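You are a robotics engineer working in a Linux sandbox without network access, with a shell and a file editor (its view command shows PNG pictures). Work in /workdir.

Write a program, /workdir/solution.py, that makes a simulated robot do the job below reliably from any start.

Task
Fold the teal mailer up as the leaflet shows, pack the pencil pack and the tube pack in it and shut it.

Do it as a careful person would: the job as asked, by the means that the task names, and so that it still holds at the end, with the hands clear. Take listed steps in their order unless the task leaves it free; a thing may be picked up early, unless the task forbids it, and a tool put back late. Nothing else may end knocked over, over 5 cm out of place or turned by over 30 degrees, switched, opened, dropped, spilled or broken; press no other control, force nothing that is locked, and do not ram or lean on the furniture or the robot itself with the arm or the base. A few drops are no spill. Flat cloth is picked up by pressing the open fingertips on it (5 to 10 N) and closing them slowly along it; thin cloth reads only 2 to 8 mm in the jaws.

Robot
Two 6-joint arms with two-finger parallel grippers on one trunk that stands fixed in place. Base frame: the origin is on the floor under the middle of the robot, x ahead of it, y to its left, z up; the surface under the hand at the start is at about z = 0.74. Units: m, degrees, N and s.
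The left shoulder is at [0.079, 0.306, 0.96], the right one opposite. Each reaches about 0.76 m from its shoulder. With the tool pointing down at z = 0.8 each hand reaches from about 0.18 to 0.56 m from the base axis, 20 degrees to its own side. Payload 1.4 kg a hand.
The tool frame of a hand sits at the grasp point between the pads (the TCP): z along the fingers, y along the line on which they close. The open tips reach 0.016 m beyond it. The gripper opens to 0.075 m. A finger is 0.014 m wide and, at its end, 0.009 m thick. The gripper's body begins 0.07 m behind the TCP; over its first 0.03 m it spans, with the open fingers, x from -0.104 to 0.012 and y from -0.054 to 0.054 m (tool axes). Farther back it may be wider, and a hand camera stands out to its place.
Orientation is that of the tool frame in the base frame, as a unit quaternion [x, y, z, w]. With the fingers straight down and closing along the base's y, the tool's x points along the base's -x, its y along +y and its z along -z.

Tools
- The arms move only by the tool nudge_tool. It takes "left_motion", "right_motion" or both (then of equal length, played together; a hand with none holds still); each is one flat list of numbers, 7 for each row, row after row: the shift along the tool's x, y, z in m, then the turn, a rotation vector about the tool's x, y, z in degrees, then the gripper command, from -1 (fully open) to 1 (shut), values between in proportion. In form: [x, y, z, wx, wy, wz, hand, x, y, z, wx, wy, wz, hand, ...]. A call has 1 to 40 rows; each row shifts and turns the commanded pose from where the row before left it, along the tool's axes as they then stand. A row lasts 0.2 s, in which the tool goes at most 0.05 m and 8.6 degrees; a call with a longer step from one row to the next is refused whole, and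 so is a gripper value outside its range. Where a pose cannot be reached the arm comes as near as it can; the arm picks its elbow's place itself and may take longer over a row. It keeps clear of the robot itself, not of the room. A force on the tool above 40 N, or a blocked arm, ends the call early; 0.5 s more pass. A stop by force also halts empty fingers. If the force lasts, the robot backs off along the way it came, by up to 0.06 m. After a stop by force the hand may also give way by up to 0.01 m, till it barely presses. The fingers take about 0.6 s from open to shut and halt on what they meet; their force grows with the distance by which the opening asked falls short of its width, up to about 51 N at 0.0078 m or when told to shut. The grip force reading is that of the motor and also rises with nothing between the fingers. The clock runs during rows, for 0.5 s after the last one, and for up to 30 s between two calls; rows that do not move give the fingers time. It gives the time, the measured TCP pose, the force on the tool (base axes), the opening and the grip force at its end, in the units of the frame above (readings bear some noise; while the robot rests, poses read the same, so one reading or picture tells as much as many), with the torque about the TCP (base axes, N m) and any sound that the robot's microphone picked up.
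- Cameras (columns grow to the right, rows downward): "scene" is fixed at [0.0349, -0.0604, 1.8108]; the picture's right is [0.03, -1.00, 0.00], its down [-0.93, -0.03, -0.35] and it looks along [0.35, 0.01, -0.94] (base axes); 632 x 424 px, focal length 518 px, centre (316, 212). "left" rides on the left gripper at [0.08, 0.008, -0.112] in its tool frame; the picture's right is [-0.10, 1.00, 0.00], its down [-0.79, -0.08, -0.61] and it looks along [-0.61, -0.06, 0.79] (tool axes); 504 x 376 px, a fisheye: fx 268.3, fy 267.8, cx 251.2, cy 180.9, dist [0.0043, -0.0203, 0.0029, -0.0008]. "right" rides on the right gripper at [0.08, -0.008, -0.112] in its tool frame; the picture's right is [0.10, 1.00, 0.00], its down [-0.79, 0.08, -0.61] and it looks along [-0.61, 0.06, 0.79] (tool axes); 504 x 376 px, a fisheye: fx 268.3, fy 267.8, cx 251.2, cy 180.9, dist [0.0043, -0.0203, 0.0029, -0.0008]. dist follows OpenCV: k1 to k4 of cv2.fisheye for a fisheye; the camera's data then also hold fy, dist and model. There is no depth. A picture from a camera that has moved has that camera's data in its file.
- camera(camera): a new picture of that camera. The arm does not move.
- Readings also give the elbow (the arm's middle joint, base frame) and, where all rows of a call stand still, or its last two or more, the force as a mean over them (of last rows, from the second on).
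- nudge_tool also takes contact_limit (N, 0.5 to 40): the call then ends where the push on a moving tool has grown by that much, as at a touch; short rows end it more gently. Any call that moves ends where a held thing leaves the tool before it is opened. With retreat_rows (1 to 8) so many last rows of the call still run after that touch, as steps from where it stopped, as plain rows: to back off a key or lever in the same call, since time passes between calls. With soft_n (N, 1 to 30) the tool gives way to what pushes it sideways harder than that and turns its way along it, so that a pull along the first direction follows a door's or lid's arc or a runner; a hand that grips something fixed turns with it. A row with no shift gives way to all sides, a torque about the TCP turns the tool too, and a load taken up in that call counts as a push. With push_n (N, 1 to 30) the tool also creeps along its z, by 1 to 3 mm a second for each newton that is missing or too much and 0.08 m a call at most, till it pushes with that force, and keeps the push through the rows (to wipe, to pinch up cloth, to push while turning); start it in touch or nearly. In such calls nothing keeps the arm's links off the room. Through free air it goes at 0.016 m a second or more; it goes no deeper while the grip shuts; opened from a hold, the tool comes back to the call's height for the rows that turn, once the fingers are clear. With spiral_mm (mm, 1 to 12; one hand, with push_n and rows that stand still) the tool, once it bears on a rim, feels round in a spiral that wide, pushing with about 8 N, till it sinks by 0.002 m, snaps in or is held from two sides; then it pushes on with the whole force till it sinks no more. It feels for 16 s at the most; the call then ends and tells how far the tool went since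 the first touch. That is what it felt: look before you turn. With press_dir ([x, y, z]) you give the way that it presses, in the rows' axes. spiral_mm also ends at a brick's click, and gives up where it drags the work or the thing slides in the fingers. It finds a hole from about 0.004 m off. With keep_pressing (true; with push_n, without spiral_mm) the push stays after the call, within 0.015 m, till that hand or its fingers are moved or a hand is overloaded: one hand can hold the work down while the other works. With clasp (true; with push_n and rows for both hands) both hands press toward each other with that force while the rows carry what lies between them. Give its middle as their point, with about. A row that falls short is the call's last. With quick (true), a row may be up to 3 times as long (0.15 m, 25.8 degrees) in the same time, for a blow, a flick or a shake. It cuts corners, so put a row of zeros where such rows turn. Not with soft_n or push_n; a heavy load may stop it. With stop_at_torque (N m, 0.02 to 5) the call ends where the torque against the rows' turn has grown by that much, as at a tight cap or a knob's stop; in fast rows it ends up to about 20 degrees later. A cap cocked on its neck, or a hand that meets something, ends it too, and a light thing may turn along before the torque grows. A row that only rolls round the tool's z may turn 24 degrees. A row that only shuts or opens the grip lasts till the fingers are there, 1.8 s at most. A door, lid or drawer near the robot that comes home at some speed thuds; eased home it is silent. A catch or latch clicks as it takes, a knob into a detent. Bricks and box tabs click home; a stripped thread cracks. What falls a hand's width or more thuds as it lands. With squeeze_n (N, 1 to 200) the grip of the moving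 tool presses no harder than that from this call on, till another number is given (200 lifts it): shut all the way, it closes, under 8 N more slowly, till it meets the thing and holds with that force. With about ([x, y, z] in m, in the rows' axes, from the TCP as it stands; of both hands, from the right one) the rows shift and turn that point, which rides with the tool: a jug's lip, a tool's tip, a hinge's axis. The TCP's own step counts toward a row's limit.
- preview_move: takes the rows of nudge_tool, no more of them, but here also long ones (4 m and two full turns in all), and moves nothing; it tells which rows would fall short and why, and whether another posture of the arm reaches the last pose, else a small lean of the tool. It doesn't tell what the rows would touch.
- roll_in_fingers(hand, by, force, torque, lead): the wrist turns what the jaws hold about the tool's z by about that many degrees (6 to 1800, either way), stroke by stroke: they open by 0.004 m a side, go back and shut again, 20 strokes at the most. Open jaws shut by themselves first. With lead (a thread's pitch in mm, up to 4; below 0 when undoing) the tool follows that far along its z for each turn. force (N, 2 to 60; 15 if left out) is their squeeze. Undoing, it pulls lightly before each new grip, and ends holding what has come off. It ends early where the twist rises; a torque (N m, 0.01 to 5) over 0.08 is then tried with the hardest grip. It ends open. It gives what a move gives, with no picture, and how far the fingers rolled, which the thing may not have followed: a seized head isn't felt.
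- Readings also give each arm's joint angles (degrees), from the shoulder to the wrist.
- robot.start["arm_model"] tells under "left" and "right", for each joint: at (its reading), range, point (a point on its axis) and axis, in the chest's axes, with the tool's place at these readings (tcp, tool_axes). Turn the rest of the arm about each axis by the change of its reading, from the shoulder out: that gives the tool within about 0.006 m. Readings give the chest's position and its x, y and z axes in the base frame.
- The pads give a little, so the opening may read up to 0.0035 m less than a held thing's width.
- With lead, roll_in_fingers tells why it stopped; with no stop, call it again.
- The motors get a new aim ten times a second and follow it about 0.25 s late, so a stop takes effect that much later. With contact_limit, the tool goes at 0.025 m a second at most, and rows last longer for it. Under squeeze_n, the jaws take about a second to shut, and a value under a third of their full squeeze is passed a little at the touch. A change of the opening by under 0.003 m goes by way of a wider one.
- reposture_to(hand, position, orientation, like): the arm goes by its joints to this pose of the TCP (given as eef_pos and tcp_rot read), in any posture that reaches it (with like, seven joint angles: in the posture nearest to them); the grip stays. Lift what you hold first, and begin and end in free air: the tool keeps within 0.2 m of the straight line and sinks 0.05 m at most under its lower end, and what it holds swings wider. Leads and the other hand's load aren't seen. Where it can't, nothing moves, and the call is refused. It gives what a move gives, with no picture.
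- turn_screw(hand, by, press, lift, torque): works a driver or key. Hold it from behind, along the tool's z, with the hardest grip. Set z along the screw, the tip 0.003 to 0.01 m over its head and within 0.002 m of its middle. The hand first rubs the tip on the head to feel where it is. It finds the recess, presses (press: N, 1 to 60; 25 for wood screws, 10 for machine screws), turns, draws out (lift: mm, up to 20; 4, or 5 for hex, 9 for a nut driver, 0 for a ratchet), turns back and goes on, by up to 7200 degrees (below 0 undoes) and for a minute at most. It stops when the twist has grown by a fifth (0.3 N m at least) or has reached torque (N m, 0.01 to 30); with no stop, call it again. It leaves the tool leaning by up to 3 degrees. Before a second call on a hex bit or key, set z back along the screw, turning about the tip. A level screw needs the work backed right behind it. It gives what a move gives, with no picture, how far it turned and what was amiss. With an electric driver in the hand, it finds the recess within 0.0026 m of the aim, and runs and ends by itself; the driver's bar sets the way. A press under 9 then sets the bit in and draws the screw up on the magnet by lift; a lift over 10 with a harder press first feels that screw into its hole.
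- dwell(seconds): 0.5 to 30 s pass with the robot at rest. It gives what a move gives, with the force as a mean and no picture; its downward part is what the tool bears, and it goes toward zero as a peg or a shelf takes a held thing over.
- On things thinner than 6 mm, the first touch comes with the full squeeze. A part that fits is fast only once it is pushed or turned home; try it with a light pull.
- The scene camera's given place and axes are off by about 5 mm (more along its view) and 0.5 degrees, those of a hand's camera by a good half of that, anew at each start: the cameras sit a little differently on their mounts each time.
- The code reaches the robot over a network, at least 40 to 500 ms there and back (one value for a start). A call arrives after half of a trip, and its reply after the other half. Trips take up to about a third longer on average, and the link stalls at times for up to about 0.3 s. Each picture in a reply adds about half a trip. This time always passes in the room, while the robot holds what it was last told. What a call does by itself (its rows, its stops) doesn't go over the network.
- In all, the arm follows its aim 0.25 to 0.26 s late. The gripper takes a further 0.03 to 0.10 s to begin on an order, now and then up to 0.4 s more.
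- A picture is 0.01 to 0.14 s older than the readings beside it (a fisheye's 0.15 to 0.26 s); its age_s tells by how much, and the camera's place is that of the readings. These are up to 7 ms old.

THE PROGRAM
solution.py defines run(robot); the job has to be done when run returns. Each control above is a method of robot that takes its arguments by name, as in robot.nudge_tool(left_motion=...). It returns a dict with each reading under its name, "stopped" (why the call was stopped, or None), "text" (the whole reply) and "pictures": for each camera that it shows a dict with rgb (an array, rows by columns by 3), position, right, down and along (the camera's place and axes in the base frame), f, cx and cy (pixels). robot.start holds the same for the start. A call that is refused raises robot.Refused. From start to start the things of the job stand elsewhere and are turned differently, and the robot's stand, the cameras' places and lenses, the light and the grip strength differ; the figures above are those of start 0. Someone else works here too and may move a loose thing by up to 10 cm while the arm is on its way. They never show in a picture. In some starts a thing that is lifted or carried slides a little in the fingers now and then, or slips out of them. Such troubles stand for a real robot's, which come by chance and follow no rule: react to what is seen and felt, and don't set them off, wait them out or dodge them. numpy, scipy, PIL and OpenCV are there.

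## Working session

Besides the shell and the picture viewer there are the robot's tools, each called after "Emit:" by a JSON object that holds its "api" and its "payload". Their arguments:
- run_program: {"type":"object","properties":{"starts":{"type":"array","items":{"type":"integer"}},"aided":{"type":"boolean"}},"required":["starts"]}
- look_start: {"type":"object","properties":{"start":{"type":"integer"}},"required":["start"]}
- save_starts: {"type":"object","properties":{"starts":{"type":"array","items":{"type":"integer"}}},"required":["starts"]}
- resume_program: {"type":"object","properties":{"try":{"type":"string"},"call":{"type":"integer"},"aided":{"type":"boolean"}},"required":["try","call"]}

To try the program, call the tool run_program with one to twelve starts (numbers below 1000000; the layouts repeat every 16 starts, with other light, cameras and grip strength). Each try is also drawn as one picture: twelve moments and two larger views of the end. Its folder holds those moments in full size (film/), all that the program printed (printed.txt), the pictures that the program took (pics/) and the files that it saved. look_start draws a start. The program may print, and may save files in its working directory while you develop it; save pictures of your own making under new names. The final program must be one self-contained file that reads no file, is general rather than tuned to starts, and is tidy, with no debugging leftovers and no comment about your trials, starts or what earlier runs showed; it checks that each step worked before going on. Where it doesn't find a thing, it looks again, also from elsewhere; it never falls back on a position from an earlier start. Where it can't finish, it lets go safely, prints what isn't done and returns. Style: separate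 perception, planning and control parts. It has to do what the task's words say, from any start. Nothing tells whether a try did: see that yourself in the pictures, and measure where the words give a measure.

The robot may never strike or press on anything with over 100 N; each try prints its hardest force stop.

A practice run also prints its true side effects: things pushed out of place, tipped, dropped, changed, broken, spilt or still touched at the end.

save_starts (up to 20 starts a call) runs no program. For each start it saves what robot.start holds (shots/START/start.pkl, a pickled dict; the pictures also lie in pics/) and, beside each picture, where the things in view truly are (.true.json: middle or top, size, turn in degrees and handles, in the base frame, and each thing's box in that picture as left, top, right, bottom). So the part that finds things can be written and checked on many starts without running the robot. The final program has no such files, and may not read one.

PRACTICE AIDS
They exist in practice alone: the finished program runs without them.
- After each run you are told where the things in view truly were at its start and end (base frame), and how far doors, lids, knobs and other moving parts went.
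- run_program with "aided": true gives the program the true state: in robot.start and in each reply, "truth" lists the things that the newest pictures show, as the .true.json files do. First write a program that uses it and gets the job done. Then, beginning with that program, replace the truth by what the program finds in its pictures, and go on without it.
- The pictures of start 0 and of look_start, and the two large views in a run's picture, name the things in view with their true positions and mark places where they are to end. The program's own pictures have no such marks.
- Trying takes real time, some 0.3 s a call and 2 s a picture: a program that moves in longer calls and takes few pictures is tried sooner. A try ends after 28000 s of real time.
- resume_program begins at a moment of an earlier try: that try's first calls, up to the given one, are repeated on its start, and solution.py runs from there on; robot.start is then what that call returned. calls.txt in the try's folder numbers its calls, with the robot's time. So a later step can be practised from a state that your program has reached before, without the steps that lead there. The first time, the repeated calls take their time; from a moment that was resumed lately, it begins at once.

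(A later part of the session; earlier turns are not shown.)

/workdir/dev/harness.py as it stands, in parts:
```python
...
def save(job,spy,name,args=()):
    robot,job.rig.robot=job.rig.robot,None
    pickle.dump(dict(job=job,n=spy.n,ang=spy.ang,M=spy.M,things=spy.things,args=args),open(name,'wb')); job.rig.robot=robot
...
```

```bash
cd /workdir; cat src/b1_finding.py; cat src/e_job.py
```

```text
from b_perception import *


class Chart:
    """A picture redrawn as a plan of the things at one height."""

    def __init__(self, sighting, height, step, middle=(0.47, 0.0), half=(0.39, 0.7)):
        self.picture, self.camera = sighting.picture, sighting.camera(sighting.belief.x)
        self.height, self.step, self.origin = height, step, np.subtract(middle, half)
        xs, ys = (np.arange(0, 2 * h, step) + o for h, o in zip(half, self.origin))
        self.points = np.stack([*np.meshgrid(xs, ys, indexing="ij"), np.full((len(xs), len(ys)), height)], -1)
        self.pixels = self.picture.project(self.camera, self.points).astype(np.float32)
        self.seen = self.draw(sighting.free & sighting.table) > 0.99

    def draw(self, channel):
        return cv2.remap(channel.astype(np.float32), self.pixels, None, cv2.INTER_LINEAR)

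    def cells(self, points):
        """The columns and rows that these points cover."""
        eye = self.camera[:3, 3]
        cast_down = eye + (points - eye) * (eye[2] - self.height) / np.maximum(eye[2] - points[..., 2:], 0.02)
        return ((cast_down[..., :2] - self.origin) / self.step)[..., ::-1]

    def mailer(self, M, angles):
        return [self.cells(apply(T, panel.outline)) for T, panel in zip(panel_poses(M, angles), PANELS)]


def locate_mailer(sighting):
    """Where a mailer with the believed creases best covers the teal of a picture, and the share that it covers.

    Once its walls stand it looks much the same from behind, so it is then not taken to have turned round."""
    chart, angles = Chart(sighting, TABLE, 5 * MM), sighting.belief.x[Belief.ANGLES]
    votes = (np.where(chart.draw(sighting.picture.teal) > TEAL, 1, -1) * chart.seen).astype(np.float32)
    size = 2 * int(0.3 / chart.step) + 1
    near = cv2.boxFilter(np.maximum(votes, 0), -1, (size // 3, size // 3), borderType=cv2.BORDER_CONSTANT)
    spot, yaws = chart.points[np.unravel_index(near.argmax(), near.shape)], range(-180, 180, 6)
    if sighting.belief.angle("back") > 45:
        yaws = round(yaw_of(sighting.belief.place())) + np.arange(-72, 73, 6)
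    for _ in range(2):
        results = []
        for yaw in yaws:
            shape = fill((size, size), [cells - chart.cells(spot) + size // 2
                                        for cells in chart.mailer(table_pose(*spot[:2], yaw), angles)])
            score = cv2.filter2D(votes, -1, shape.astype(np.float32), borderType=cv2.BORDER_CONSTANT)
            results.append((score.max(), yaw, score.argmax(), shape.sum()))
        best = max(results)
        spot = chart.points.reshape(-1, 3)[best[2]]
        yaws = {result[1] + d for result in sorted(results)[-8:] for d in (-2, 0, 2)}
    return table_pose(*spot[:2], best[1]), best[0] / (best[3] + 1)


def track(belief, view, room, random):
    """The best fit to a view: near the belief, else farther from it, else wherever the teal is."""
    fit = Sighting(belief, view, room).fit(random)
    if fit.amiss or not fit.good:
        loose = copy.deepcopy(belief)
        for name in fit.amiss[:4]:
            loose.expect_angle(name, belief.angle(name), 20)
        if fit.agreement < 0.93 or fit.share < 0.6:
            loose.disturb(0.02, 8)
        fit = max(fit, Sighting(loose, view, room).fit(random), key=lambda f: f.merit + 6 * (f is fit))
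        if fit.agreement < 0.85 or not fit.sound:
            loose = copy.deepcopy(belief)
            loose.expect_place(locate_mailer(fit.sighting)[0], 0.015, 6)
            fit = max(fit, Sighting(loose, view, room).fit(random), key=lambda f: f.merit + 15 * (f is fit))
    return fit


def find_leaflet(sighting):
    """Points on the leaflet's lowest drawings: the teal that is not the mailer's."""
    chart, belief = Chart(sighting, TABLE + 0.015, 4 * MM, (0.65, 0), (0.3, 0.7)), sighting.belief
    mailer = fill(chart.seen.shape, chart.mailer(belief.place(), belief.x[Belief.ANGLES]))
    rest = (chart.draw(sighting.picture.teal) > 0.22) & chart.seen & (cv2.dilate(mailer, np.ones((9, 9))) == 0)
    rest = cv2.morphologyEx(rest.astype(np.uint8), cv2.MORPH_OPEN, np.ones((4, 4)))
    _, labels = cv2.connectedComponents(cv2.dilate(rest, np.ones((25, 25))))
    if rest.sum() < 100:
        return np.zeros((0, 2))
    drawings = chart.points[(labels == 1 + np.bincount(labels[rest > 0])[1:].argmax()) & (rest > 0), :2]
    return drawings[drawings[:, 0] < drawings[:, 0].min() + 0.08]


def find_table_edge(sighting):
    """How far ahead the table begins: the farthest long straight border before the robot."""
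    chart = Chart(sighting, TABLE, 4 * MM, (0.23, 0), (0.15, 0.6))
    colour = np.log(chart.draw(sighting.picture.rgb) + 12)
    usable = chart.seen & (cv2.dilate(chart.draw(sighting.picture.teal), np.ones((3, 3))) < 0.2)
    change = abs(colour[4:] - colour[:-4]).max(2)
    for row in reversed(range(len(change))):
        both = usable[row] & usable[row + 4]
        if both.sum() > 30 and np.median(change[row, both]) > 0.12:
            return float(chart.points[row, 0, 0])
    return float(chart.points[0, 0, 0])


class Pack:
    """A thing to be packed: its size, how its top looks, how clear a doubtful and a sure find are, and its berth."""

    def __init__(self, name, size, likeness, contrast, faint, clear, berth):
        self.name, self.size, self.likeness, self.contrast = name, np.array(size) * MM, likeness, contrast
        self.faint, self.clear, self.berth = faint, clear, np.array(berth) * MM

    def points(self, P):
        return apply(P, np.array([[u, v, 1] for u in np.linspace(-0.5, 0.5, 7) for v in (-0.5, 0, 0.5)]) * self.size)


def warmth(rgb):
    return (rgb[..., 0] - rgb[..., 2]) / (rgb.mean(-1) + 60)


def whiteness(rgb):
    return np.log(rgb.min(-1) + 60)


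PACKS = [Pack("pencil pack", (100, 40, 17), warmth, contrast=0.3, faint=0.16, clear=0.6, berth=(3, 4, 3)),
         Pack("tube pack", (72, 38, 17), whiteness, contrast=0.08, faint=0.45, clear=0.8, berth=(8, 4, 20))]


def pack_peaks(chart, pack, yaws):
    """For each yaw, the place on the chart where the four sides of a pack are clearest, and how clear they are."""
    look = pack.likeness(chart.draw(chart.picture.rgb)).astype(np.float32)
    ground = chart.seen & ((chart.draw(chart.picture.teal) < TEAL) | (chart.height > TABLE + pack.size[2] + CARD / 2))
    if ground.any():
        stride = round(0.014 / chart.step)
        level = median_filter(np.where(ground, look, np.median(look[ground]))[::stride, ::stride], 11)
        look = np.maximum(look, cv2.resize(level, look.shape[::-1]) - pack.contrast / 4)
    layers = np.dstack([look, chart.seen.astype(np.float32)])
    span = np.arange(-int(0.062 / chart.step), int(0.062 / chart.step) + 1) * chart.step
    size = int(np.hypot(*look.shape))
    for yaw in yaws:
        spin = np.array([[cosd(yaw), sind(yaw)], [-sind(yaw), cosd(yaw)]])
        to_chart = np.column_stack([spin, np.array(look.shape[::-1]) / 2 - spin @ [size // 2, size // 2]])
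        turned = cv2.warpAffine(layers, to_chart, (size, size), flags=cv2.INTER_LINEAR | cv2.WARP_INVERSE_MAP)
        sides = []
        for axis, sense in ((0, 1), (0, -1), (1, 1), (1, -1)):
            out = sense * span - pack.size[axis] / 2
            across = -out * np.exp(-0.5 * (out / (1.4 * min(chart.step, 2.5 * MM))) ** 2)
            across, along = across / across.clip(0).sum(), abs(span) < pack.size[1 - axis] / 2 - 2 * MM

            def summed(layer, along, across):
                return cv2.sepFilter2D(turned[..., layer], -1, *(along / along.sum(), across)[::1 - 2 * axis])

            seen = summed(1, along, abs(across)) > 0.95 * abs(across).sum()
            sides += [np.tanh(summed(0, along & half, across) / pack.contrast) * seen
                      for half in (span <= 0, span >= 0)]
        values = np.mean(sides, 0) * 0.7 + np.min(sides, 0) * 0.3
        cell = to_chart @ [*np.unravel_index(values.argmax(), values.shape)[::-1], 1]
        yield float(values.max()), yaw, chart.origin + cell[::-1] * chart.step


def find_pack(sighting, pack, room, base=TABLE, near=None, radius=0.16):
    """The pose of a pack lying at the height base, from the four sides of its top, and how clear they are."""
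    top = base + pack.size[2]
    region = ((0.45, 0), (0.3, 0.61)) if near is None else (near[:2], (radius, radius))
    chart = Chart(sighting, top, 3.5 * MM, *region)
    chart.seen &= chart.points[..., 0] > room.edge - 0.015
    for spot in room.empty.get(pack, []) * (near is None):
        chart.seen &= np.linalg.norm(chart.points[..., :2] - spot[:2], axis=2) > 0.03
    _, yaw, middle = max(pack_peaks(chart, pack, range(0, 180, 9)), key=lambda peak: peak[0])
    close_up = Chart(sighting, top, 1.5 * MM, middle, (0.07, 0.07))
    peaks = list(pack_peaks(close_up, pack, np.arange(yaw - 9, yaw + 10, 1.5)))
    quality = max(peak[0] for peak in peaks)
    weights = [max(peak[0] - 0.95 * quality, 0) + 1e-12 for peak in peaks]
    yaw, middle = (np.average([peak[k] for peak in peaks], 0, weights) for k in (1, 2))
    return pose([*middle, base], turn(UP, yaw)), quality


class Room:
    """What is around the mailer: the table's near edge, the leaflet's footprint, and the packs outside and in it."""

    def __init__(self):
        self.edge, self.foot, self.leaflet = 0.0, 0.9, np.zeros((0, 2))
        self.packs, self.packed, self.hints, self.empty = {}, {}, {}, {}

    def chart(self, sightings):
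        self.edge = max(find_table_edge(sighting) for sighting in sightings)
        drawings = np.vstack([find_leaflet(sighting) for sighting in sightings])
        if len(drawings):
            self.foot = drawings[:, 0].min() - 0.025
            left, right = drawings[:, 1].max() + 0.04, drawings[:, 1].min() - 0.04
            self.leaflet = np.array([[x, y] for x in (self.foot, self.foot + 0.2) for y in (left, right)])

    def leaflet_points(self):
        ys = np.arange(self.leaflet[1, 1], self.leaflet[0, 1] + 0.02, 0.02) if len(self.leaflet) else []
        points = [[self.foot + 0.8 * up, y, TABLE + up] for up in np.arange(0, 0.25, 0.02) for y in ys]
        return np.reshape(points, (-1, 3))

    def solids(self, M):
        """The corners of each pack, loose or in the mailer at M."""
        corners = np.array(list(itertools.product((-0.5, 0.5), (-0.5, 0.5), (0, 1))))
        placed = [*self.packs.items(), *((pack, M @ P) for pack, P in self.packed.items())]
        return [apply(P, corners * pack.size) for pack, P in placed]

    def points(self, but=None):
        packs = [pack.points(P) for pack, P in self.packs.items() if pack is not but]
        return np.vstack([self.leaflet_points()] + packs)
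from d_skills import *
# ======================================================================================
# The job
# ======================================================================================


class Job:
    """The steps in their order. Each one looks at how things stand, so it can be begun again after a setback."""

    ATTEMPTS = 8

    def __init__(self, robot):
        self.rig = rig = Rig(robot)
        self.flaps, self.sides, self.packs, self.lid = Flaps(rig), Sides(rig), Packs(rig), Lid(rig)
        self.stations, self.done = None, 0

    def steps(self):
        return [("find the things", self.find_things),
                ("stand the front wall", self.front_wall),
                ("stand the back wall", self.back_wall),
                ("fold the first side wall", lambda: self.side_wall(-self.stations.side)),
                ("fold the second side wall", lambda: self.side_wall(self.stations.side)),
                *((f"put the {pack.name} in", lambda pack=pack: self.put_in(pack)) for pack in PACKS),
                ("shut the lid", self.shut)]

    def run(self):
        steps_ = self.steps()
        while self.done < len(steps_) and self.attempt(*steps_[self.done]):
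            self.done += 1
        self.withdraw()
        if self.done < len(steps_):
            print("Not done: " + "; ".join(name for name, _ in steps_[self.done:]))

    def attempt(self, name, step):
        for attempt in range(self.ATTEMPTS):
            try:
                if attempt:
                    self.withdraw()
                    self.rig.belief.disturb(0.02, 8)
                    self.survey()
                step()
                return True
            except Exception as setback:
                print(f"Setback while trying to {name}: {setback}")
        return False

    def withdraw(self):
        """Let go of everything and bring both hands to their perches, as far as they can get there."""
        rig = self.rig
        for hand, arm in rig.arms.items():
            arm.way = Way(arm.pose, arm.way.opening)
            opening = min(arm.width + (0.05 if 6 * MM < arm.width < 30 * MM else 0.024), OPEN)
            for _ in range(2 * (arm.pose[2, 3] < TABLE + 0.21)):
                with contextlib.suppress(Setback):
                    rig.let_go(hand, opening, 0.07, 0.02)
                    break
        for hand in HANDS * 2:
            with contextlib.suppress(Setback):
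                rig.retire(hand)

    def survey(self):
        """Look at the mailer with the hands out of the way."""
        for spot in PERCHES:
            self.rig.retire(spot=spot)
            if any([self.rig.look(hand) for hand in HANDS]):
                return
        raise Setback("the mailer is not to be seen")

    def find_things(self):
        rig, belief = self.rig, self.rig.belief
        for spot in PERCHES:
            rig.retire(spot=spot)
            views = [rig.view(camera) for camera in ("scene", *HANDS)]
            found = sorted(((*locate_mailer(rig.sighting(view)), view) for view in views),
                           key=lambda option: -option[1])
            if found[0][1] > 0.35:
                break
        belief.expect_place(found[0][0], 0.02, 5)
        rig.room.chart([rig.sighting(found[0][2])])
        views = [view for _, _, view in found if rig.learn(view)]
        need(views, "the mailer is not to be seen")
        rig.room.leaflet = np.zeros((0, 2))
        rig.room.chart([rig.sighting(view) for view in views])
        for pack in PACKS:
            self.find(pack, views)

    def find(self, pack, views=()):
        """Where a pack lies: it is looked for where it was last, then from one perch after another."""
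        rig, room = self.rig, self.rig.room
        if pack not in room.packs and pack in room.hints:
            self.packs.inspect(pack, room.hints.pop(pack))
        for spot in PERCHES:
            if pack in room.packs:
                break
            if not views:
                rig.retire(spot=spot)
                views = [rig.view(camera) for camera in ("scene", *HANDS)]
            P, quality = max((find_pack(rig.sighting(view), pack, room) for view in views),
                             key=lambda option: option[1])
            if quality > pack.clear:
                room.packs[pack] = P
            elif quality > pack.faint:
                self.packs.inspect(pack, P)
            views = ()
        if pack not in room.packs:
            room.empty.pop(pack, None)
            raise Setback(f"the {pack.name} is not to be seen")
        return room.packs[pack]

    def park(self, pack, area):
        rig = self.rig

        def plan(P):
            places = parking_places(pack, P, area, rig.room)
            points = np.vstack([rig.belief.points(), rig.room.points(pack)])
            return plan_transfer(pack, P, places, points, 0.07) or plan_transfer(pack, P, places, points, 0.07, True)

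        self.packs.set_aside(pack, self.find(pack), plan)

    def clear_the_way(self, hop):
        """Set aside the packs that the mailer would run into."""
        area = working_area(self.rig.M, hop.path, self.stations, self.rig.room)
        for pack in PACKS:
            if distance_to(area, pack, self.find(pack)) < 0.02:
                self.park(pack, area)

    def lies_at(self, station, shift, degrees):
        distance, angle = apart(self.rig.M, getattr(self.stations, station))
        return distance < shift and angle < degrees

    def bring(self, station, shift=0.035, degrees=9):
        """Carry the mailer to a station, with its front wall up far enough to be taken from above."""
        rig = self.rig
        for _ in range(6):
            if self.stations and rig.belief.angle("front") >= Handle.STANDING and self.lies_at(station, shift, degrees):
                return
            choices = [self.stations] if self.stations else [Stations(rig.room, side) for side in (1, -1)]
            goals = [getattr(stations, station) for stations in choices]
            hop, goal = Porter(rig.belief, rig.room).plan(rig.M, goals)
            self.stations = next(stations for stations, option in zip(choices, goals) if option is goal)
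            if station == "front":
                self.clear_the_way(hop)
            rig.retire(OTHER[(hop.pinch or hop.handle).hand])
            self.flaps.hop(hop)
        raise Setback("the mailer does not get to its working place")

    def front_wall(self):
        if self.rig.belief.angle("front") < 64:
            self.bring("front")
            self.rig.retire(HAND_AT[-self.stations.side])
            self.flaps.crease_front(self.stations)
            need(self.rig.look(HAND_AT[-self.stations.side]) or self.rig.look("scene"), "the mailer is not to be seen")
        need(self.rig.belief.angle("front") >= 64, "the front wall does not stay up")

    def back_wall(self):
        if self.rig.belief.angle("back") < 74:
            self.bring("back")
            self.flaps.crease_back(self.stations.side)
            self.survey()
        need(self.rig.belief.angle("back") >= 74, "the back wall does not stay up")

    def side_wall(self, side):
        """Turn the ears in, roll the side flap over them, and press and stroke it till it clicks home."""
        rig, sides, last = self.rig, self.sides, self.sides.home(-side)
        if rig.belief.angle("outer" + TAG[side]) < 75:
            self.roll_side(side, last)
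        for attempt in range(4):
            need(sides.stands(side), "the side wall has sprung open")
            if sides.home(side):
                break
            if attempt % 2:
                sides.hold_wall(side)
                sides.seat(rig.M, side)
            else:
                sides.press_ridge(side)
        need(sides.home(side), "the side wall does not click home")
        if rig.arms[HAND_AT[-side]].holding:
            rig.let_go(HAND_AT[-side])

    def roll_side(self, side, last):
        rig, sides = self.rig, self.sides
        self.bring("sides", 0.06, 15)
        rig.retire(HAND_AT[side])
        if last:
            sides.hold_wall(-side)
        else:
            sides.hold_front(-side, 58, 9, 25, outward=3.5 if side in sides.clicks else 2)
        sides.pin(-side, self.stations.sides, 10)
        outer, top, inner = (rig.belief.angle(name + TAG[side]) for name in ("outer", "top", "inner"))
        if outer > 25 and top + inner > 85:
            return sides.roll_again(side, last)
        if outer < 25:
            sides.turn_ears(side)
        if not last:
            sides.stand_back_wall(side)
        sides.roll_wall(side, last)

    def put_in(self, pack):
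        """Bring a pack to its berth, and again if it lies in the way of the lid's flaps."""
        rig, room = self.rig, self.rig.room
        for attempt in range(5):
            if pack not in room.packed and in_mailer(inverse(rig.M) @ self.find(pack)):
                room.packed[pack] = inverse(rig.M) @ room.packs.pop(pack)
            inside = pack in room.packed
            if inside and (berthed(pack, room.packed[pack]) or attempt > 1):
                return
            P, opening = (rig.M @ room.packed[pack], pack.size[1] + 0.016) if inside else (room.packs[pack], 0.07)

            def plan(P):
                points = np.vstack([rig.belief.points(), room.leaflet_points()])
                return plan_transfer(pack, P, [rig.M @ pose(pack.berth)], points, opening)

            if plan(P):
                room.packed.pop(pack, None)
                self.packs.stow(pack, P, plan, opening)
            elif inside:
                return
            elif not self.lies_at("sides", 0.05, 12):
                self.bring("sides")
            else:
                self.park(pack, rig.belief.points()[:, :2])
        need(pack in room.packed, f"the {pack.name} cannot be brought into the mailer")

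    def turn_wings(self):
        """Turn in the wings that are not yet; the left hand is left holding the lid upright."""
        rig, lid = self.rig, self.lid
        if least_comfort("left", [front_hold(rig.M, -1, 38, w, 20) for w in (22, 85)]) < 3:
            self.bring("lid")
        rig.retire("right")
        if rig.belief.angle(LEFT_WING.name) < 70 or rig.belief.angle("lid") < 0:
            self.sides.hold_front(-1, 38, 22, 20)
            self.sides.pin(-1, self.stations.lid, 8)
            lid.stand()
            rig.let_go("left")
            lid.turn_wing(LEFT_WING)
            rig.let_go("right", 0.024, 0.11)
        else:
            lid.turn_wing(LEFT_WING)
            self.sides.pin(-1, self.stations.lid, 2.5)
        if rig.belief.angle(RIGHT_WING.name) < 80:
            lid.turn_wing(RIGHT_WING)
            lid.leave_wing(RIGHT_WING)

    def shut(self):
        rig, lid = self.rig, self.lid
        if rig.belief.angle("lid") < 65:
            self.turn_wings()
            lid.lower()
        for _ in range(5):
            if not lid.is_shut():
                need(rig.belief.angle("lid") >= 65, "the lid has sprung open")
                rig.go("right", lid_top(rig.M, -32, 115))
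                lid.press_down(rig.M)
            elif lid.squared:
                return
            else:
                lid.square()
        raise Setback("the lid does not stay shut")


def run(robot):
    Job(robot).run()
```

```bash
cd /workdir; grep -n "^class \|    def " src/d_skills.py; sed -n '/^class Packs/,/^class Lid/p' src/d_skills.py
```

```text
4:class Flaps:
7:    def __init__(self, rig):
10:    def pinch(self, handle, enough):
20:    def tip_up(self, handle, M):
31:        def on_heel(*keys):
53:    def clamp(self, handle, standing, depth=DEPTH):
57:        def entry(M):
69:    def check_clamp(self, handle):
72:    def bend(self, handle, M, start, end, depth=DEPTH):
76:    def carry(self, handle, path, angle, depth=DEPTH):
82:    def release(self, handle, M, angle, rest, depth=DEPTH):
94:    def hop(self, hop):
112:    def crease_front(self, stations):
126:    def crease_back(self, side):
142:        def plan(M):
172:class Sides:
175:    def __init__(self, rig):
178:    def hold_front(self, side, u, w, lean, outward=0):
181:        def astride(M, w):
190:    def hold_wall(self, side):
197:    def pin(self, side, station, press):
204:    def turn_ears(self, side):
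221:    def stand_back_wall(self, side):
232:    def roll_wall(self, side, last):
253:    def roll_again(self, side, last):
260:    def double_up(self, M, side, last):
275:    def seat(self, M, side):
292:    def home(self, side):
296:    def stands(self, side):
303:    def press_ridge(self, side):
314:class Packs:
319:    def __init__(self, rig):
322:    def spot(self, pack, hand, expected, radius=0.16):
335:    def inspect(self, pack, P):
348:    def take(self, pack, P, plan, opening):
380:    def topple(self, hand):
387:    def holds(self, pack, hand):
391:    def carrying(self, pack, transfer):
410:    def put(self, pack, transfer, place):
424:    def lift(self, transfer, height):
430:    def set_aside(self, pack, P, plan):
438:    def ways_in(self, hand, over):
454:    def see_mailer(self, pack, hand, P):
461:    def stow(self, pack, P, plan, opening):
487:class Lid:
490:    def __init__(self, rig):
493:    def stand(self):
496:        def ways(M):
509:    def turn_wing(self, wing):
513:        def plan(M):
528:    def leave_wing(self, wing):
532:    def lower(self):
544:        def clamp(opening=0, p=LEFT_WING.clamp, force=(0, 0, 0)):
557:    def press_down(self, M):
566:    def is_shut(self):
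575:    def square(self):
class Packs:
    """Looking at the packs from close by, picking them up and setting them down."""

    LOW, OVER_WALL = 0.03, 0.076

    def __init__(self, rig):
        self.rig = rig

    def spot(self, pack, hand, expected, radius=0.16):
        """A pack's pose from a hand's camera, if it is near the expected one; in the mailer it may lie higher."""
        rig = self.rig
        sighting, best, quality = rig.sighting(rig.view(hand)), None, pack.faint
        heights = (0.002, 0.02, 0.04) if in_mailer(inverse(rig.M) @ expected, 0.05) else (0.002,)
        for base in sorted(TABLE + np.array(heights), key=lambda base: abs(base - expected[2, 3])):
            P, found = find_pack(sighting, pack, rig.room, base, expected[:3, 3], radius)
            if found > quality:
                best, quality = P @ pose(R=turn(UP, 180 * (apart(P, expected)[1] > 90))), found + 0.03
            if quality > pack.clear:
                break
        return best

    def inspect(self, pack, P):
        """Look from above whether a pack lies about here, and note what is seen."""
        rig = self.rig
        hand = "left" if P[1, 3] > 0 else "right"
        rig.retire(OTHER[hand])
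        rig.go(hand, lookout(hand, np.clip(P[:3, 3], (0.28, -0.46, 0), (min(rig.room.foot - 0.07, 0.6), 0.46, 1))),
               squeeze_n=200)
        seen = self.spot(pack, hand, P)
        if seen is None:
            rig.room.empty.setdefault(pack, []).append(P[:3, 3])
        else:
            rig.room.packs[pack] = seen

    def take(self, pack, P, plan, opening):
        """Grip a pack lying at P as planned; the plan is made again if a close look finds it elsewhere."""
        rig, room = self.rig, self.rig.room
        for _ in range(4):
            transfer = plan(P)
            need(transfer, f"the {pack.name} cannot be gripped where it lies")
            hand, arm = transfer.hand, rig.arms[transfer.hand]
            rig.retire(OTHER[hand])
            rig.go(hand, Way(drawn_in(hand, P @ transfer.pick, 0.075), OPEN), squeeze_n=200)
            expected, P = P, self.spot(pack, hand, P)
            room.packs.pop(pack, None)
            room.hints[pack] = expected if P is None else P
            need(P is not None, f"the {pack.name} is no longer there")
            distance, degrees = apart(P, expected)
            if distance < 0.025 and degrees < 10 and comfort(hand, Way(P @ transfer.pick)) > 0:
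                break
        else:
            raise Setback(f"the {pack.name} does not keep still")
        pick = P @ transfer.pick
        rig.move(hand, [Way(shifted(pick, UP * up), opening) for up in (0.035, 0.008)], shift=0.012)
        if P[2, 3] < TABLE + 0.01:
            rig.move(hand, Way(shifted(pick, -UP * 0.006), force=-3 * UP), shift=0.002)
            pick = shifted(pick, UP * np.clip(arm.pose[2, 3] - pick[2, 3] + 0.006, -0.008, 0.004))
        rig.move(hand, [Way(pick), Way(pick), Way(pick, 0)], hold=6, squeeze_n=30)
        if abs(arm.width - pack.size[2]) < 5 * MM:
            self.topple(hand)
        elif not self.holds(pack, hand):
            room.empty.setdefault(pack, []).append(P[:3, 3])
            room.hints[pack] = table_pose(*P[:2, 3], yaw_of(P))
        need(self.holds(pack, hand), f"the {pack.name} is not in the jaws")
        return transfer

    def topple(self, hand):
        """Push over a pack that stands on its narrow side between the jaws, away from the mailer."""
        T = shifted(self.rig.arms[hand].way.T, UP * 0.022)
        away = T[:3, 1] * np.sign(T[:3, 1] @ (T[:3, 3] - self.rig.M[:3, 3]))
        self.rig.move(hand, [Way(T, 0.04), Way(shifted(T, away * 0.01), OPEN), Way(shifted(T, away * 0.055))],
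                      shift=0.008, squeeze_n=200)

    def holds(self, pack, hand):
        return abs(self.rig.arms[hand].width - pack.size[1] + 2 * MM) < 6 * MM

    @contextlib.contextmanager
    def carrying(self, pack, transfer):
        """After a setback, set a held pack down off the mailer; it is next looked for where the hand left it."""
        rig, hand, hints = self.rig, transfer.hand, self.rig.room.hints
        origin = hints[pack] @ transfer.pick
        try:
            yield
        except Setback:
            held = rig.arms[hand].pose @ inverse(transfer.grip)
            hints[pack] = table_pose(*held[:2, 3], yaw_of(held))
            rig.room.packs.pop(pack, None)
            if self.holds(pack, hand):
                place = hints[pack] @ transfer.grip
                if in_mailer(inverse(rig.M) @ hints[pack], 0.08):
                    place = origin
                    rig.move(hand, rig.route(hand, Way(drawn_in(hand, place, self.OVER_WALL))), shift=0.03)
                hints[pack] = self.put(pack, transfer, place)
            raise
        hints.pop(pack)

    def put(self, pack, transfer, place):
        """Set the held pack down with the hand at this pose; gives the pack's pose."""
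        rig, hand, arm = self.rig, transfer.hand, self.rig.arms[transfer.hand]
        ups = (max(arm.way.T[2, 3] - place[2, 3], 0.02), 0.012)
        rig.move(hand, [Way(shifted(place, UP * up)) for up in ups], shift=0.012)
        rig.move(hand, Way(place, force=-3 * UP), shift=0.003)
        need(self.holds(pack, hand), f"the {pack.name} is no longer in the jaws")
        here, slack = arm.pose, pack.size[1] + 0.009
        leave = [Way(shifted(here, UP * 0.045)), Way(drawn_in(hand, here, 0.065)),
                 Way(drawn_in(hand, here, 0.085), OPEN)]
        rig.move(hand, [Way(here)] + [Way(here, slack) for _ in range(4)] + leave, shift=0.02, squeeze_n=200)
        Q = here @ inverse(transfer.grip)
        return pose([*Q[:2, 3], (place @ inverse(transfer.grip))[2, 3]], turn(UP, yaw_of(Q)))

    def lift(self, transfer, height):
        """Bring the held pack's bottom to this height over the table, or at least clear of what it lay on."""
        T = self.rig.arms[transfer.hand].way.T
        lift = max(TABLE + height - (T @ inverse(transfer.grip))[2, 3], 0.012)
        self.rig.move(transfer.hand, Way(drawn_in(transfer.hand, T, lift)), shift=0.015)

    def set_aside(self, pack, P, plan):
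        rig = self.rig
        transfer = self.take(pack, P, plan, 0.07)
        with self.carrying(pack, transfer):
            self.lift(transfer, self.LOW)
            rig.move(transfer.hand, rig.route(transfer.hand, Way(shifted(transfer.place, UP * self.LOW))), shift=0.03)
            rig.room.packs[pack] = self.put(pack, transfer, transfer.place)

    def ways_in(self, hand, over):
        """Low over the table to beside the mailer, and then just clear of its wall."""
        rig = self.rig
        outward = rig.M[:3, 0] * np.sign(rig.M[:3, 0] @ (rig.arms[hand].way.T[:3, 3] - rig.M[:3, 3]))
        beside = [Way(shifted(over, outward * distance + UP * (self.LOW - self.OVER_WALL)))
                  for distance in (0.175, 0.21, 0.26, 0.32)]
        beside = [way for way in beside
                  if comfort(hand, way) > 3 and thing_gap(way.T, 0.04, rig.belief.points()) > 0.012]
        options = []
        for way in beside:
            high = Way(drawn_in(hand, beside[0].T, self.OVER_WALL - self.LOW))
            with contextlib.suppress(Setback):
                options.append(rig.route(hand, way) + [beside[0], high, Way(over)])
        return min(options or [rig.route(hand, Way(over))],
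                   key=lambda ways: max(way.T[2, 3] for way in ways) + len(ways) * 0.1 * MM)

    def see_mailer(self, pack, hand, P):
        """Look at the mailer past a pack that is at P; with other cameras too, if the hand's own leaves doubt."""
        rig = self.rig
        rig.room.packs[pack] = P
        fit = rig.look(hand)
        need(fit and fit.good or rig.look(OTHER[hand]) or fit or rig.look("scene"), "the mailer is not to be seen")

    def stow(self, pack, P, plan, opening):
        """Move a pack into the mailer, which is looked at from above and followed, and see where both then lie."""
        rig = self.rig
        transfer = self.take(pack, P, plan, opening)
        hand, arm, place = transfer.hand, rig.arms[transfer.hand], inverse(rig.M) @ transfer.place
        over = shifted(place, UP * (self.OVER_WALL - pack.berth[2]))
        with self.carrying(pack, transfer):
            if in_mailer(inverse(rig.M) @ rig.room.hints[pack], 0.06):
                self.lift(transfer, self.OVER_WALL)
            else:
                self.lift(transfer, self.LOW)
                rig.move(hand, self.ways_in(hand, rig.M @ over), shift=0.03)
            for _ in range(3):
                self.see_mailer(pack, hand, arm.pose @ inverse(transfer.grip))
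                if steps(arm.way.T, rig.M @ over, 0.025, 12) == 1:
                    break
                need(least_comfort(hand, [Way(over), Way(place)], rig.M) > 0,
                     "the mailer has gone out of this grip's reach")
                rig.move(hand, rig.route(hand, Way(rig.M @ over), pack), shift=0.03)
            else:
                raise Setback("the mailer does not keep still")
            expected = self.put(pack, transfer, rig.M @ place)
        seen = self.spot(pack, hand, expected, 0.09)
        self.see_mailer(pack, hand, expected if seen is None else seen)


class Lid:
```

```bash
cd /workdir; cat src/b4_plans.py
```

```text
from b3_strokes import *

HOME = np.eye(4)
DEPTH = 18


class Stations:
    """Where the mailer lies for each part of the work; for side 1 the right hand folds the long walls."""

    def __init__(self, room, side):
        def ahead(wish, clearance, support=0.08):
            return min(max(wish, room.edge + support), room.foot - clearance)

        self.side = side
        self.front = table_pose(ahead(0.36, 0.225), -0.10 * side, -90 - 85 * side)
        self.back = table_pose(ahead(0.38, 0.225), -0.03 * side, -90 - 90 * side)
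        self.sides = table_pose(ahead(0.375, 0.22, 0.066), 0, -90)
        self.lid = table_pose(ahead(0.395, 0.22), 0.025, -100)


def apart(A, B):
    """The distance and the turn between two poses on the table."""
    return np.linalg.norm(A[:2, 3] - B[:2, 3]), abs(wrap(yaw_of(A) - yaw_of(B)))


def slide(M, goal, shape, room):
    """Poses along the table from M to the goal that keep a mailer of this shape off the leaflet."""
    distance, degrees = apart(M, goal)
    count, poses = max(int(distance / 0.03), int(degrees / 10)) + 1, []
    for t in np.arange(1, count + 1) / count:
        S = table_pose(*(M[:2, 3] * (1 - t) + goal[:2, 3] * t), yaw_of(M) + t * wrap(yaw_of(goal) - yaw_of(M)))
        beyond = (shape @ S[0, :3] - 0.8 * shape[:, 2]).max() + S[0, 3] - room.foot + 0.012
        poses.append(shifted(S, -EX * max(beyond, 0)))
    return poses


class Hop:
    """One carry of the mailer by a flap, which is first pinched up if it lies flat."""

    def __init__(self, pinch, handle, standing, angle, path, margin):
        self.pinch, self.handle, self.standing = pinch, handle, standing
        self.angle, self.path, self.margin = angle, path, margin


class Porter:
    """Plans how the mailer is carried to a goal by its flaps, in one hop or by way of a second hold."""

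    PLACES = {"front": (-60, -30, 30, 60), "tuck": (-35, 0, 35), "front ear+": (-8,), "front ear-": (8,),
              "wing+": (-12,), "wing-": (12,)}
    COST = {"front": 0.0, "tuck": 0.4, "front ear": 0.6, "wing": 1.5}

    def __init__(self, belief, room):
        self.room, self.ways = room, {}
        self.places = self.PLACES if belief.angle("back") < 12 else {"front": (-30, 30)}
        self.angles = {name: belief.angle(name) for name in self.places}
        self.shape = apply(inverse(belief.place()), belief.points())
        self.handles = {name: [Handle(name, hand, sense, along, pitch) for hand in HANDS for sense in (1, -1)
                               for along in self.places[name] for pitch in (-20, 0, 20)] for name in self.angles}

    def margin(self, handle, M, make, *settings):
        key = (handle, make.__name__, settings)
        if key not in self.ways:
            self.ways[key] = listed(make(HOME, *settings))
        return least_comfort(handle.hand, self.ways[key], M)

    def pinch(self, name, M):
        """The best handle for pinching a flap up with both fingers over the table, and its margin."""
        def margin(handle):
            tips = apply(M @ handle.frame, np.array([[handle.root, 0, 0], [handle.length + 14, 0, 0]]) * MM)[:, 0]
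            support = min(tips.min() - self.room.edge, self.room.foot - 0.02 - tips.max()) / MM
            least = support if support < 0 else min(support, self.margin(handle, M, handle.pinch_ways))
            return min(least, 10 + least / 100) if handle.pitch else least

        return max(((margin(handle), handle) for handle in self.handles[name]), key=lambda option: option[0])

    def holds(self, name, angle, M):
        """The ways to get hold of a flap at M, as hops that go nowhere yet."""
        margin, pinch = self.pinch(name, M) if angle < Handle.STANDING else (90, None)
        hops = []
        for standing in (True, False)[:1 + (name != "front" and angle < Handle.STANDING)]:
            lifted = angle >= (Handle.STANDING if standing else Handle.LOW)
            if lifted or margin > 0:
                entry = round(angle) if lifted else 42 if standing else 25
                hops += [Hop(None if lifted else pinch, handle, standing, held, [],
                             min(90 if lifted else margin,
                                 self.margin(handle, M, handle.entry, entry, DEPTH, standing)))
                         for handle in self.handles[name] if standing or not handle.pitch
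                         for held in (62, 88)[standing:]]
        return [hop for hop in hops if hop.margin > 0]

    def along(self, hop, path):
        margin = hop.margin
        for M in path[::-2]:
            margin = min(margin, self.margin(hop.handle, M, hop.handle.held, hop.angle, DEPTH))
            if margin < 0:
                break
        return Hop(hop.pinch, hop.handle, hop.standing, hop.angle, path, margin)

    def cost(self, hop, onward=90):
        margin = min(hop.margin, onward)
        strain = 0.3 * (hop.handle.name != "front" and hop.angle > 62) + abs(hop.handle.pitch) / 200
        return self.COST[hop.handle.name.strip("+-")] + strain + 8 / min(margin - 1, 25) if margin > 2 else np.inf

    def stopovers(self, M, goal):
        turn_by = wrap(yaw_of(goal) - yaw_of(M))
        for yaw in yaw_of(M) + np.sign(turn_by) * np.arange(0, abs(turn_by) + 1, 15):
            for x in (0.35, 0.39, 0.43, 0.47):
                for y in (-0.15, -0.075, 0, 0.075, 0.15):
                    path = slide(M, table_pose(x, y, yaw), self.shape, self.room)
                    points = apply(path[-1], self.shape)[:, 0]
                    if points.mean() > self.room.edge + 0.05 and points.min() > 0.12:
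                        yield path

    def plan(self, M, goals):
        """The cheapest first hop, and the goal that it leads to."""
        holds = [hop for name, angle in self.angles.items() for hop in self.holds(name, angle, M)]
        options = []
        for goal in goals:
            path = slide(M, goal, self.shape, self.room)
            hops = [self.along(hop, path) for hop in holds]
            options += [(self.cost(hop) + (hop.handle.name != "front"), hop, goal)
                        for hop in hops if hop.handle.name == "front"]
        if min((option[0] for option in options), default=np.inf) > 1.3:
            for goal in goals:
                for path in self.stopovers(M, goal):
                    hops = [hop for hop in (self.along(hop, path) for hop in holds) if hop.margin > 2]
                    rest = slide(path[-1], goal, self.shape, self.room)
                    for by_front in {hop.handle.name == "front" for hop in hops}:
                        second = self.holds("front", 45 if by_front else self.angles["front"], path[-1])
                        onward = max((self.along(hop, rest).margin for hop in second), default=0)
                        further = 0 if onward > 2 else 3 + apart(path[-1], goal)[1] / 30
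                        extra = 1 + further + len(path) / 100
                        options += [(extra + self.cost(hop, 90 if further else onward), hop, goal)
                                    for hop in hops if (hop.handle.name == "front") == by_front]
        for cost, hop, goal in sorted(options, key=lambda option: option[0]):
            if cost < np.inf and self.clear(hop, M):
                return hop, goal
        raise Setback("no hand can carry the mailer from where it lies")

    def clear(self, hop, M):
        leaflet = self.room.leaflet_points()
        ways = hop.handle.entry(M, 45 if hop.standing else 25, DEPTH, hop.standing)["near"]
        ways += [hop.handle.held(S, hop.angle, DEPTH) for S in hop.path]
        ways += hop.pinch.pinch_ways(M) if hop.pinch else []
        return all(thing_gap(way.T, way.opening, leaflet) > 0.01 for way in ways)


def working_area(M, path, stations, room):
    """Points on the table that the mailer and the fingers will pass over."""
    flat = mailer_points(HOME, np.zeros(len(PANELS) - 1))[::3]
    cross = np.vstack([flat[abs(flat[:, 1]) < 0.06], cuboid((-245, 245), (-30, 0, 30), (0,))])
    poses = [M] + path + slide(path[-1], stations.front, flat, room) + slide(stations.front, stations.back, flat, room)
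    areas = [apply(S, flat) for S in poses] + [apply(stations.back, cuboid((-40, 0, 40), (300,), (0,)))]
    return np.vstack(areas + [apply(S, cross) for S in slide(stations.back, stations.sides, cross, room)])[:, :2]


def distance_to(area, pack, P):
    return cKDTree(area).query(pack.points(P)[:, :2])[0].min()


def parking_places(pack, P, area, room):
    """Places on the pack's side of the table, clear of the area and handy for its hand, the best first."""
    side = np.sign(P[1, 3]) or 1
    taken = np.vstack([area, room.points(but=pack)[:, :2]])
    places = [table_pose(x, y * side, yaw) for x in np.arange(max(room.edge + 0.08, 0.34), 0.56, 0.04)
              for y in (0.26, 0.31, 0.36, 0.41, 0.46) for yaw in (0, 45, 90, 135)]
    tree = cKDTree(taken)

    def merit(Q):
        gap = tree.query(pack.points(Q)[:, :2])[0].min()
        return 8 * min(gap, 0.06) - np.hypot(Q[0, 3] - 0.42, abs(Q[1, 3]) - 0.33)

    return sorted(places, key=merit, reverse=True)[:12]


def in_mailer(P, margin=0.0):
    return abs(P[0, 3]) < 0.075 + margin and abs(P[1, 3]) < 0.045 + margin / 2


def berthed(pack, P):
    """Whether a pack, given in the mailer's frame, leaves room for the wings and the tuck flap."""
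    u, v, _ = pack.points(P).T / MM
    return -64 < u.min() and u.max() < 70 and -30 < v.min() and P[2, 3] < pack.berth[2] + 0.01


class Transfer:
    """A hand's pose in a pack's frame before and after the jaws shut, and its pose where it sets the pack down."""

    def __init__(self, hand, pick, grip, place, margin):
        self.hand, self.pick, self.grip, self.place, self.margin = hand, pick, grip, place, margin


def plan_transfer(pack, P, places, points, opening, awkward=False):
    """The best way to move a pack to one of the places; awkward grips, askew or off its middle, only if allowed."""
    def margin(hand, T, width):
        least = min(comfort(hand, Way(T)), comfort(hand, Way(shifted(T, UP * 0.045))), 25)
        return least if least < 3 else min(least, 2 * thing_gap(T, width, points) / MM + 8)

    options = []
    twists = [(0, 0, 0)] + list(itertools.product((0, -15, 15, -30, 30), (0, -10, 10), (0, -0.25, 0.25)))[1:] * awkward
    pitches = (-40, -25, -10, 0, 10, 25)
    for hand, roll, pitch, (skew, lean, along) in itertools.product(HANDS, (0, 180), pitches, twists):
        R = aim(0, 0, roll) @ turn(EY, pitch)
        grip = pose([along * pack.size[0], 0, 0.006 + 0.007 * sind(abs(pitch))] - R[:, 2] * TIP, R)
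        pick = pose(R=turn(UP, skew) @ turn(EX, lean)) @ grip
        first = margin(hand, P @ pick, opening)
        strain = abs(pitch) / 8 + abs(skew) / 3 + abs(lean) / 2 + 16 * abs(along)
        for rank, half_turn in itertools.product(range(len(places) if first > 3 else 0), (0, 180)):
            place = places[rank] @ pose(R=turn(UP, half_turn)) @ grip
            if KINEMATICS[hand].margin(place) > 3:
                options.append((first - strain - rank / 2, Transfer(hand, pick, grip, place, first)))
    best, best_score = None, -np.inf
    for bound, transfer in sorted(options, key=lambda option: -option[0]):
        if bound < best_score:
            break
        second = margin(transfer.hand, transfer.place, pack.size[1] + 0.008)
        score = bound - max(transfer.margin - second, 0)
        if second > 3 and score > best_score:
            best, best_score = transfer, score
    return best
```

```bash
cd /workdir; ls runs/087_start1013/pics | grep png | awk -F_ '$1>=290' | tr '\n' ' '; python - <<'E'
from PIL import Image, ImageDraw
import glob
d='runs/087_start1013/pics/'
names=['294_right','306_right','313_right','322_right','353_right','362_right','393_right','401_right','433_right']
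import os
ims=[]
for n in names:
    p=d+n+'.png'
    if os.path.exists(p):
        im=Image.open(p).convert('RGB'); ImageDraw.Draw(im).text((5,5),n,fill=(255,0,0)); ims.append(im)
W,H=504,376
out=Image.new('RGB',(W*3,H*3))
for i,im in enumerate(ims): out.paste(im,(i%3*W,i//3*H))
out.save('tmp/m.png')
E
sed -n 285,345p runs/087_start1013/calls.txt | cut -c1-150
```

```text
290_left.png 294_right.png 301_left.png 302_right.png 306_right.png 308_scene.png 309_left.png 310_right.png 313_right.png 317_left.png 318_right.png 322_right.png 324_scene.png 325_left.png 326_right.png 328_scene.png 329_left.png 330_right.png 332_scene.png 333_left.png 334_right.png 336_scene.png 337_left.png 338_right.png 340_scene.png 341_left.png 342_right.png 346_left.png 347_right.png 348_scene.png 349_left.png 350_right.png 353_right.png 357_left.png 358_right.png 362_right.png 364_scene.png 365_left.png 366_right.png 368_scene.png 369_left.png 370_right.png 372_scene.png 373_left.png 374_right.png 376_scene.png 377_left.png 378_right.png 380_scene.png 381_left.png 382_right.png 386_left.png 387_right.png 388_scene.png 389_left.png 390_right.png 393_right.png 397_left.png 398_right.png 401_right.png 404_scene.png 405_left.png 406_right.png 408_scene.png 409_left.png 410_right.png 412_scene.png 413_left.png 414_right.png 416_scene.png 417_left.png 418_right.png 420_scene.png 421_left.png 422_right.png 426_left.png 427_right.png 428_scene.png 429_left.png 430_right.png 433_right.png 285 740.1 s camera
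286 748.8 s nudge_tool
287 749.0 s camera
288 749.3 s camera
289 749.6 s camera
290 759.1 s nudge_tool
291 759.3 s camera
292 759.7 s camera
293 760.0 s camera
294 771.2 s nudge_tool
295 771.4 s camera
296 771.7 s camera
297 772.2 s camera
298 784.0 s nudge_tool
299 786.7 s nudge_tool
300 788.9 s nudge_tool
301 789.1 s camera
302 795.1 s camera
303 798.3 s camera
304 798.6 s camera
305 798.9 s camera
306 810.8 s nudge_tool
307 814.2 s nudge_tool
308 814.4 s camera
309 818.0 s nudge_tool
310 821.0 s nudge_tool
311 823.1 s nudge_tool
312 823.4 s camera
313 829.8 s camera
314 839.1 s nudge_tool
315 843.4 s nudge_tool
316 843.6 s camera
317 849.1 s nudge_tool
318 849.3 s camera
319 849.6 s camera
320 850.0 s camera
321 861.3 s nudge_tool
322 861.5 s camera
323 861.8 s camera
324 862.1 s camera
325 873.1 s nudge_tool
326 873.3 s camera
327 873.6 s camera
328 874.0 s camera
329 885.0 s nudge_tool
330 885.2 s camera
331 885.5 s camera
332 885.8 s camera
333 897.7 s nudge_tool
334 897.9 s camera
335 898.2 s camera
336 898.5 s camera
337 910.2 s nudge_tool
338 912.8 s nudge_tool
339 915.0 s nudge_tool
340 915.2 s camera
341 920.9 s camera
342 927.2 s camera
343 927.5 s camera
344 927.8 s camera
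345 940.0 s nudge_tool
```

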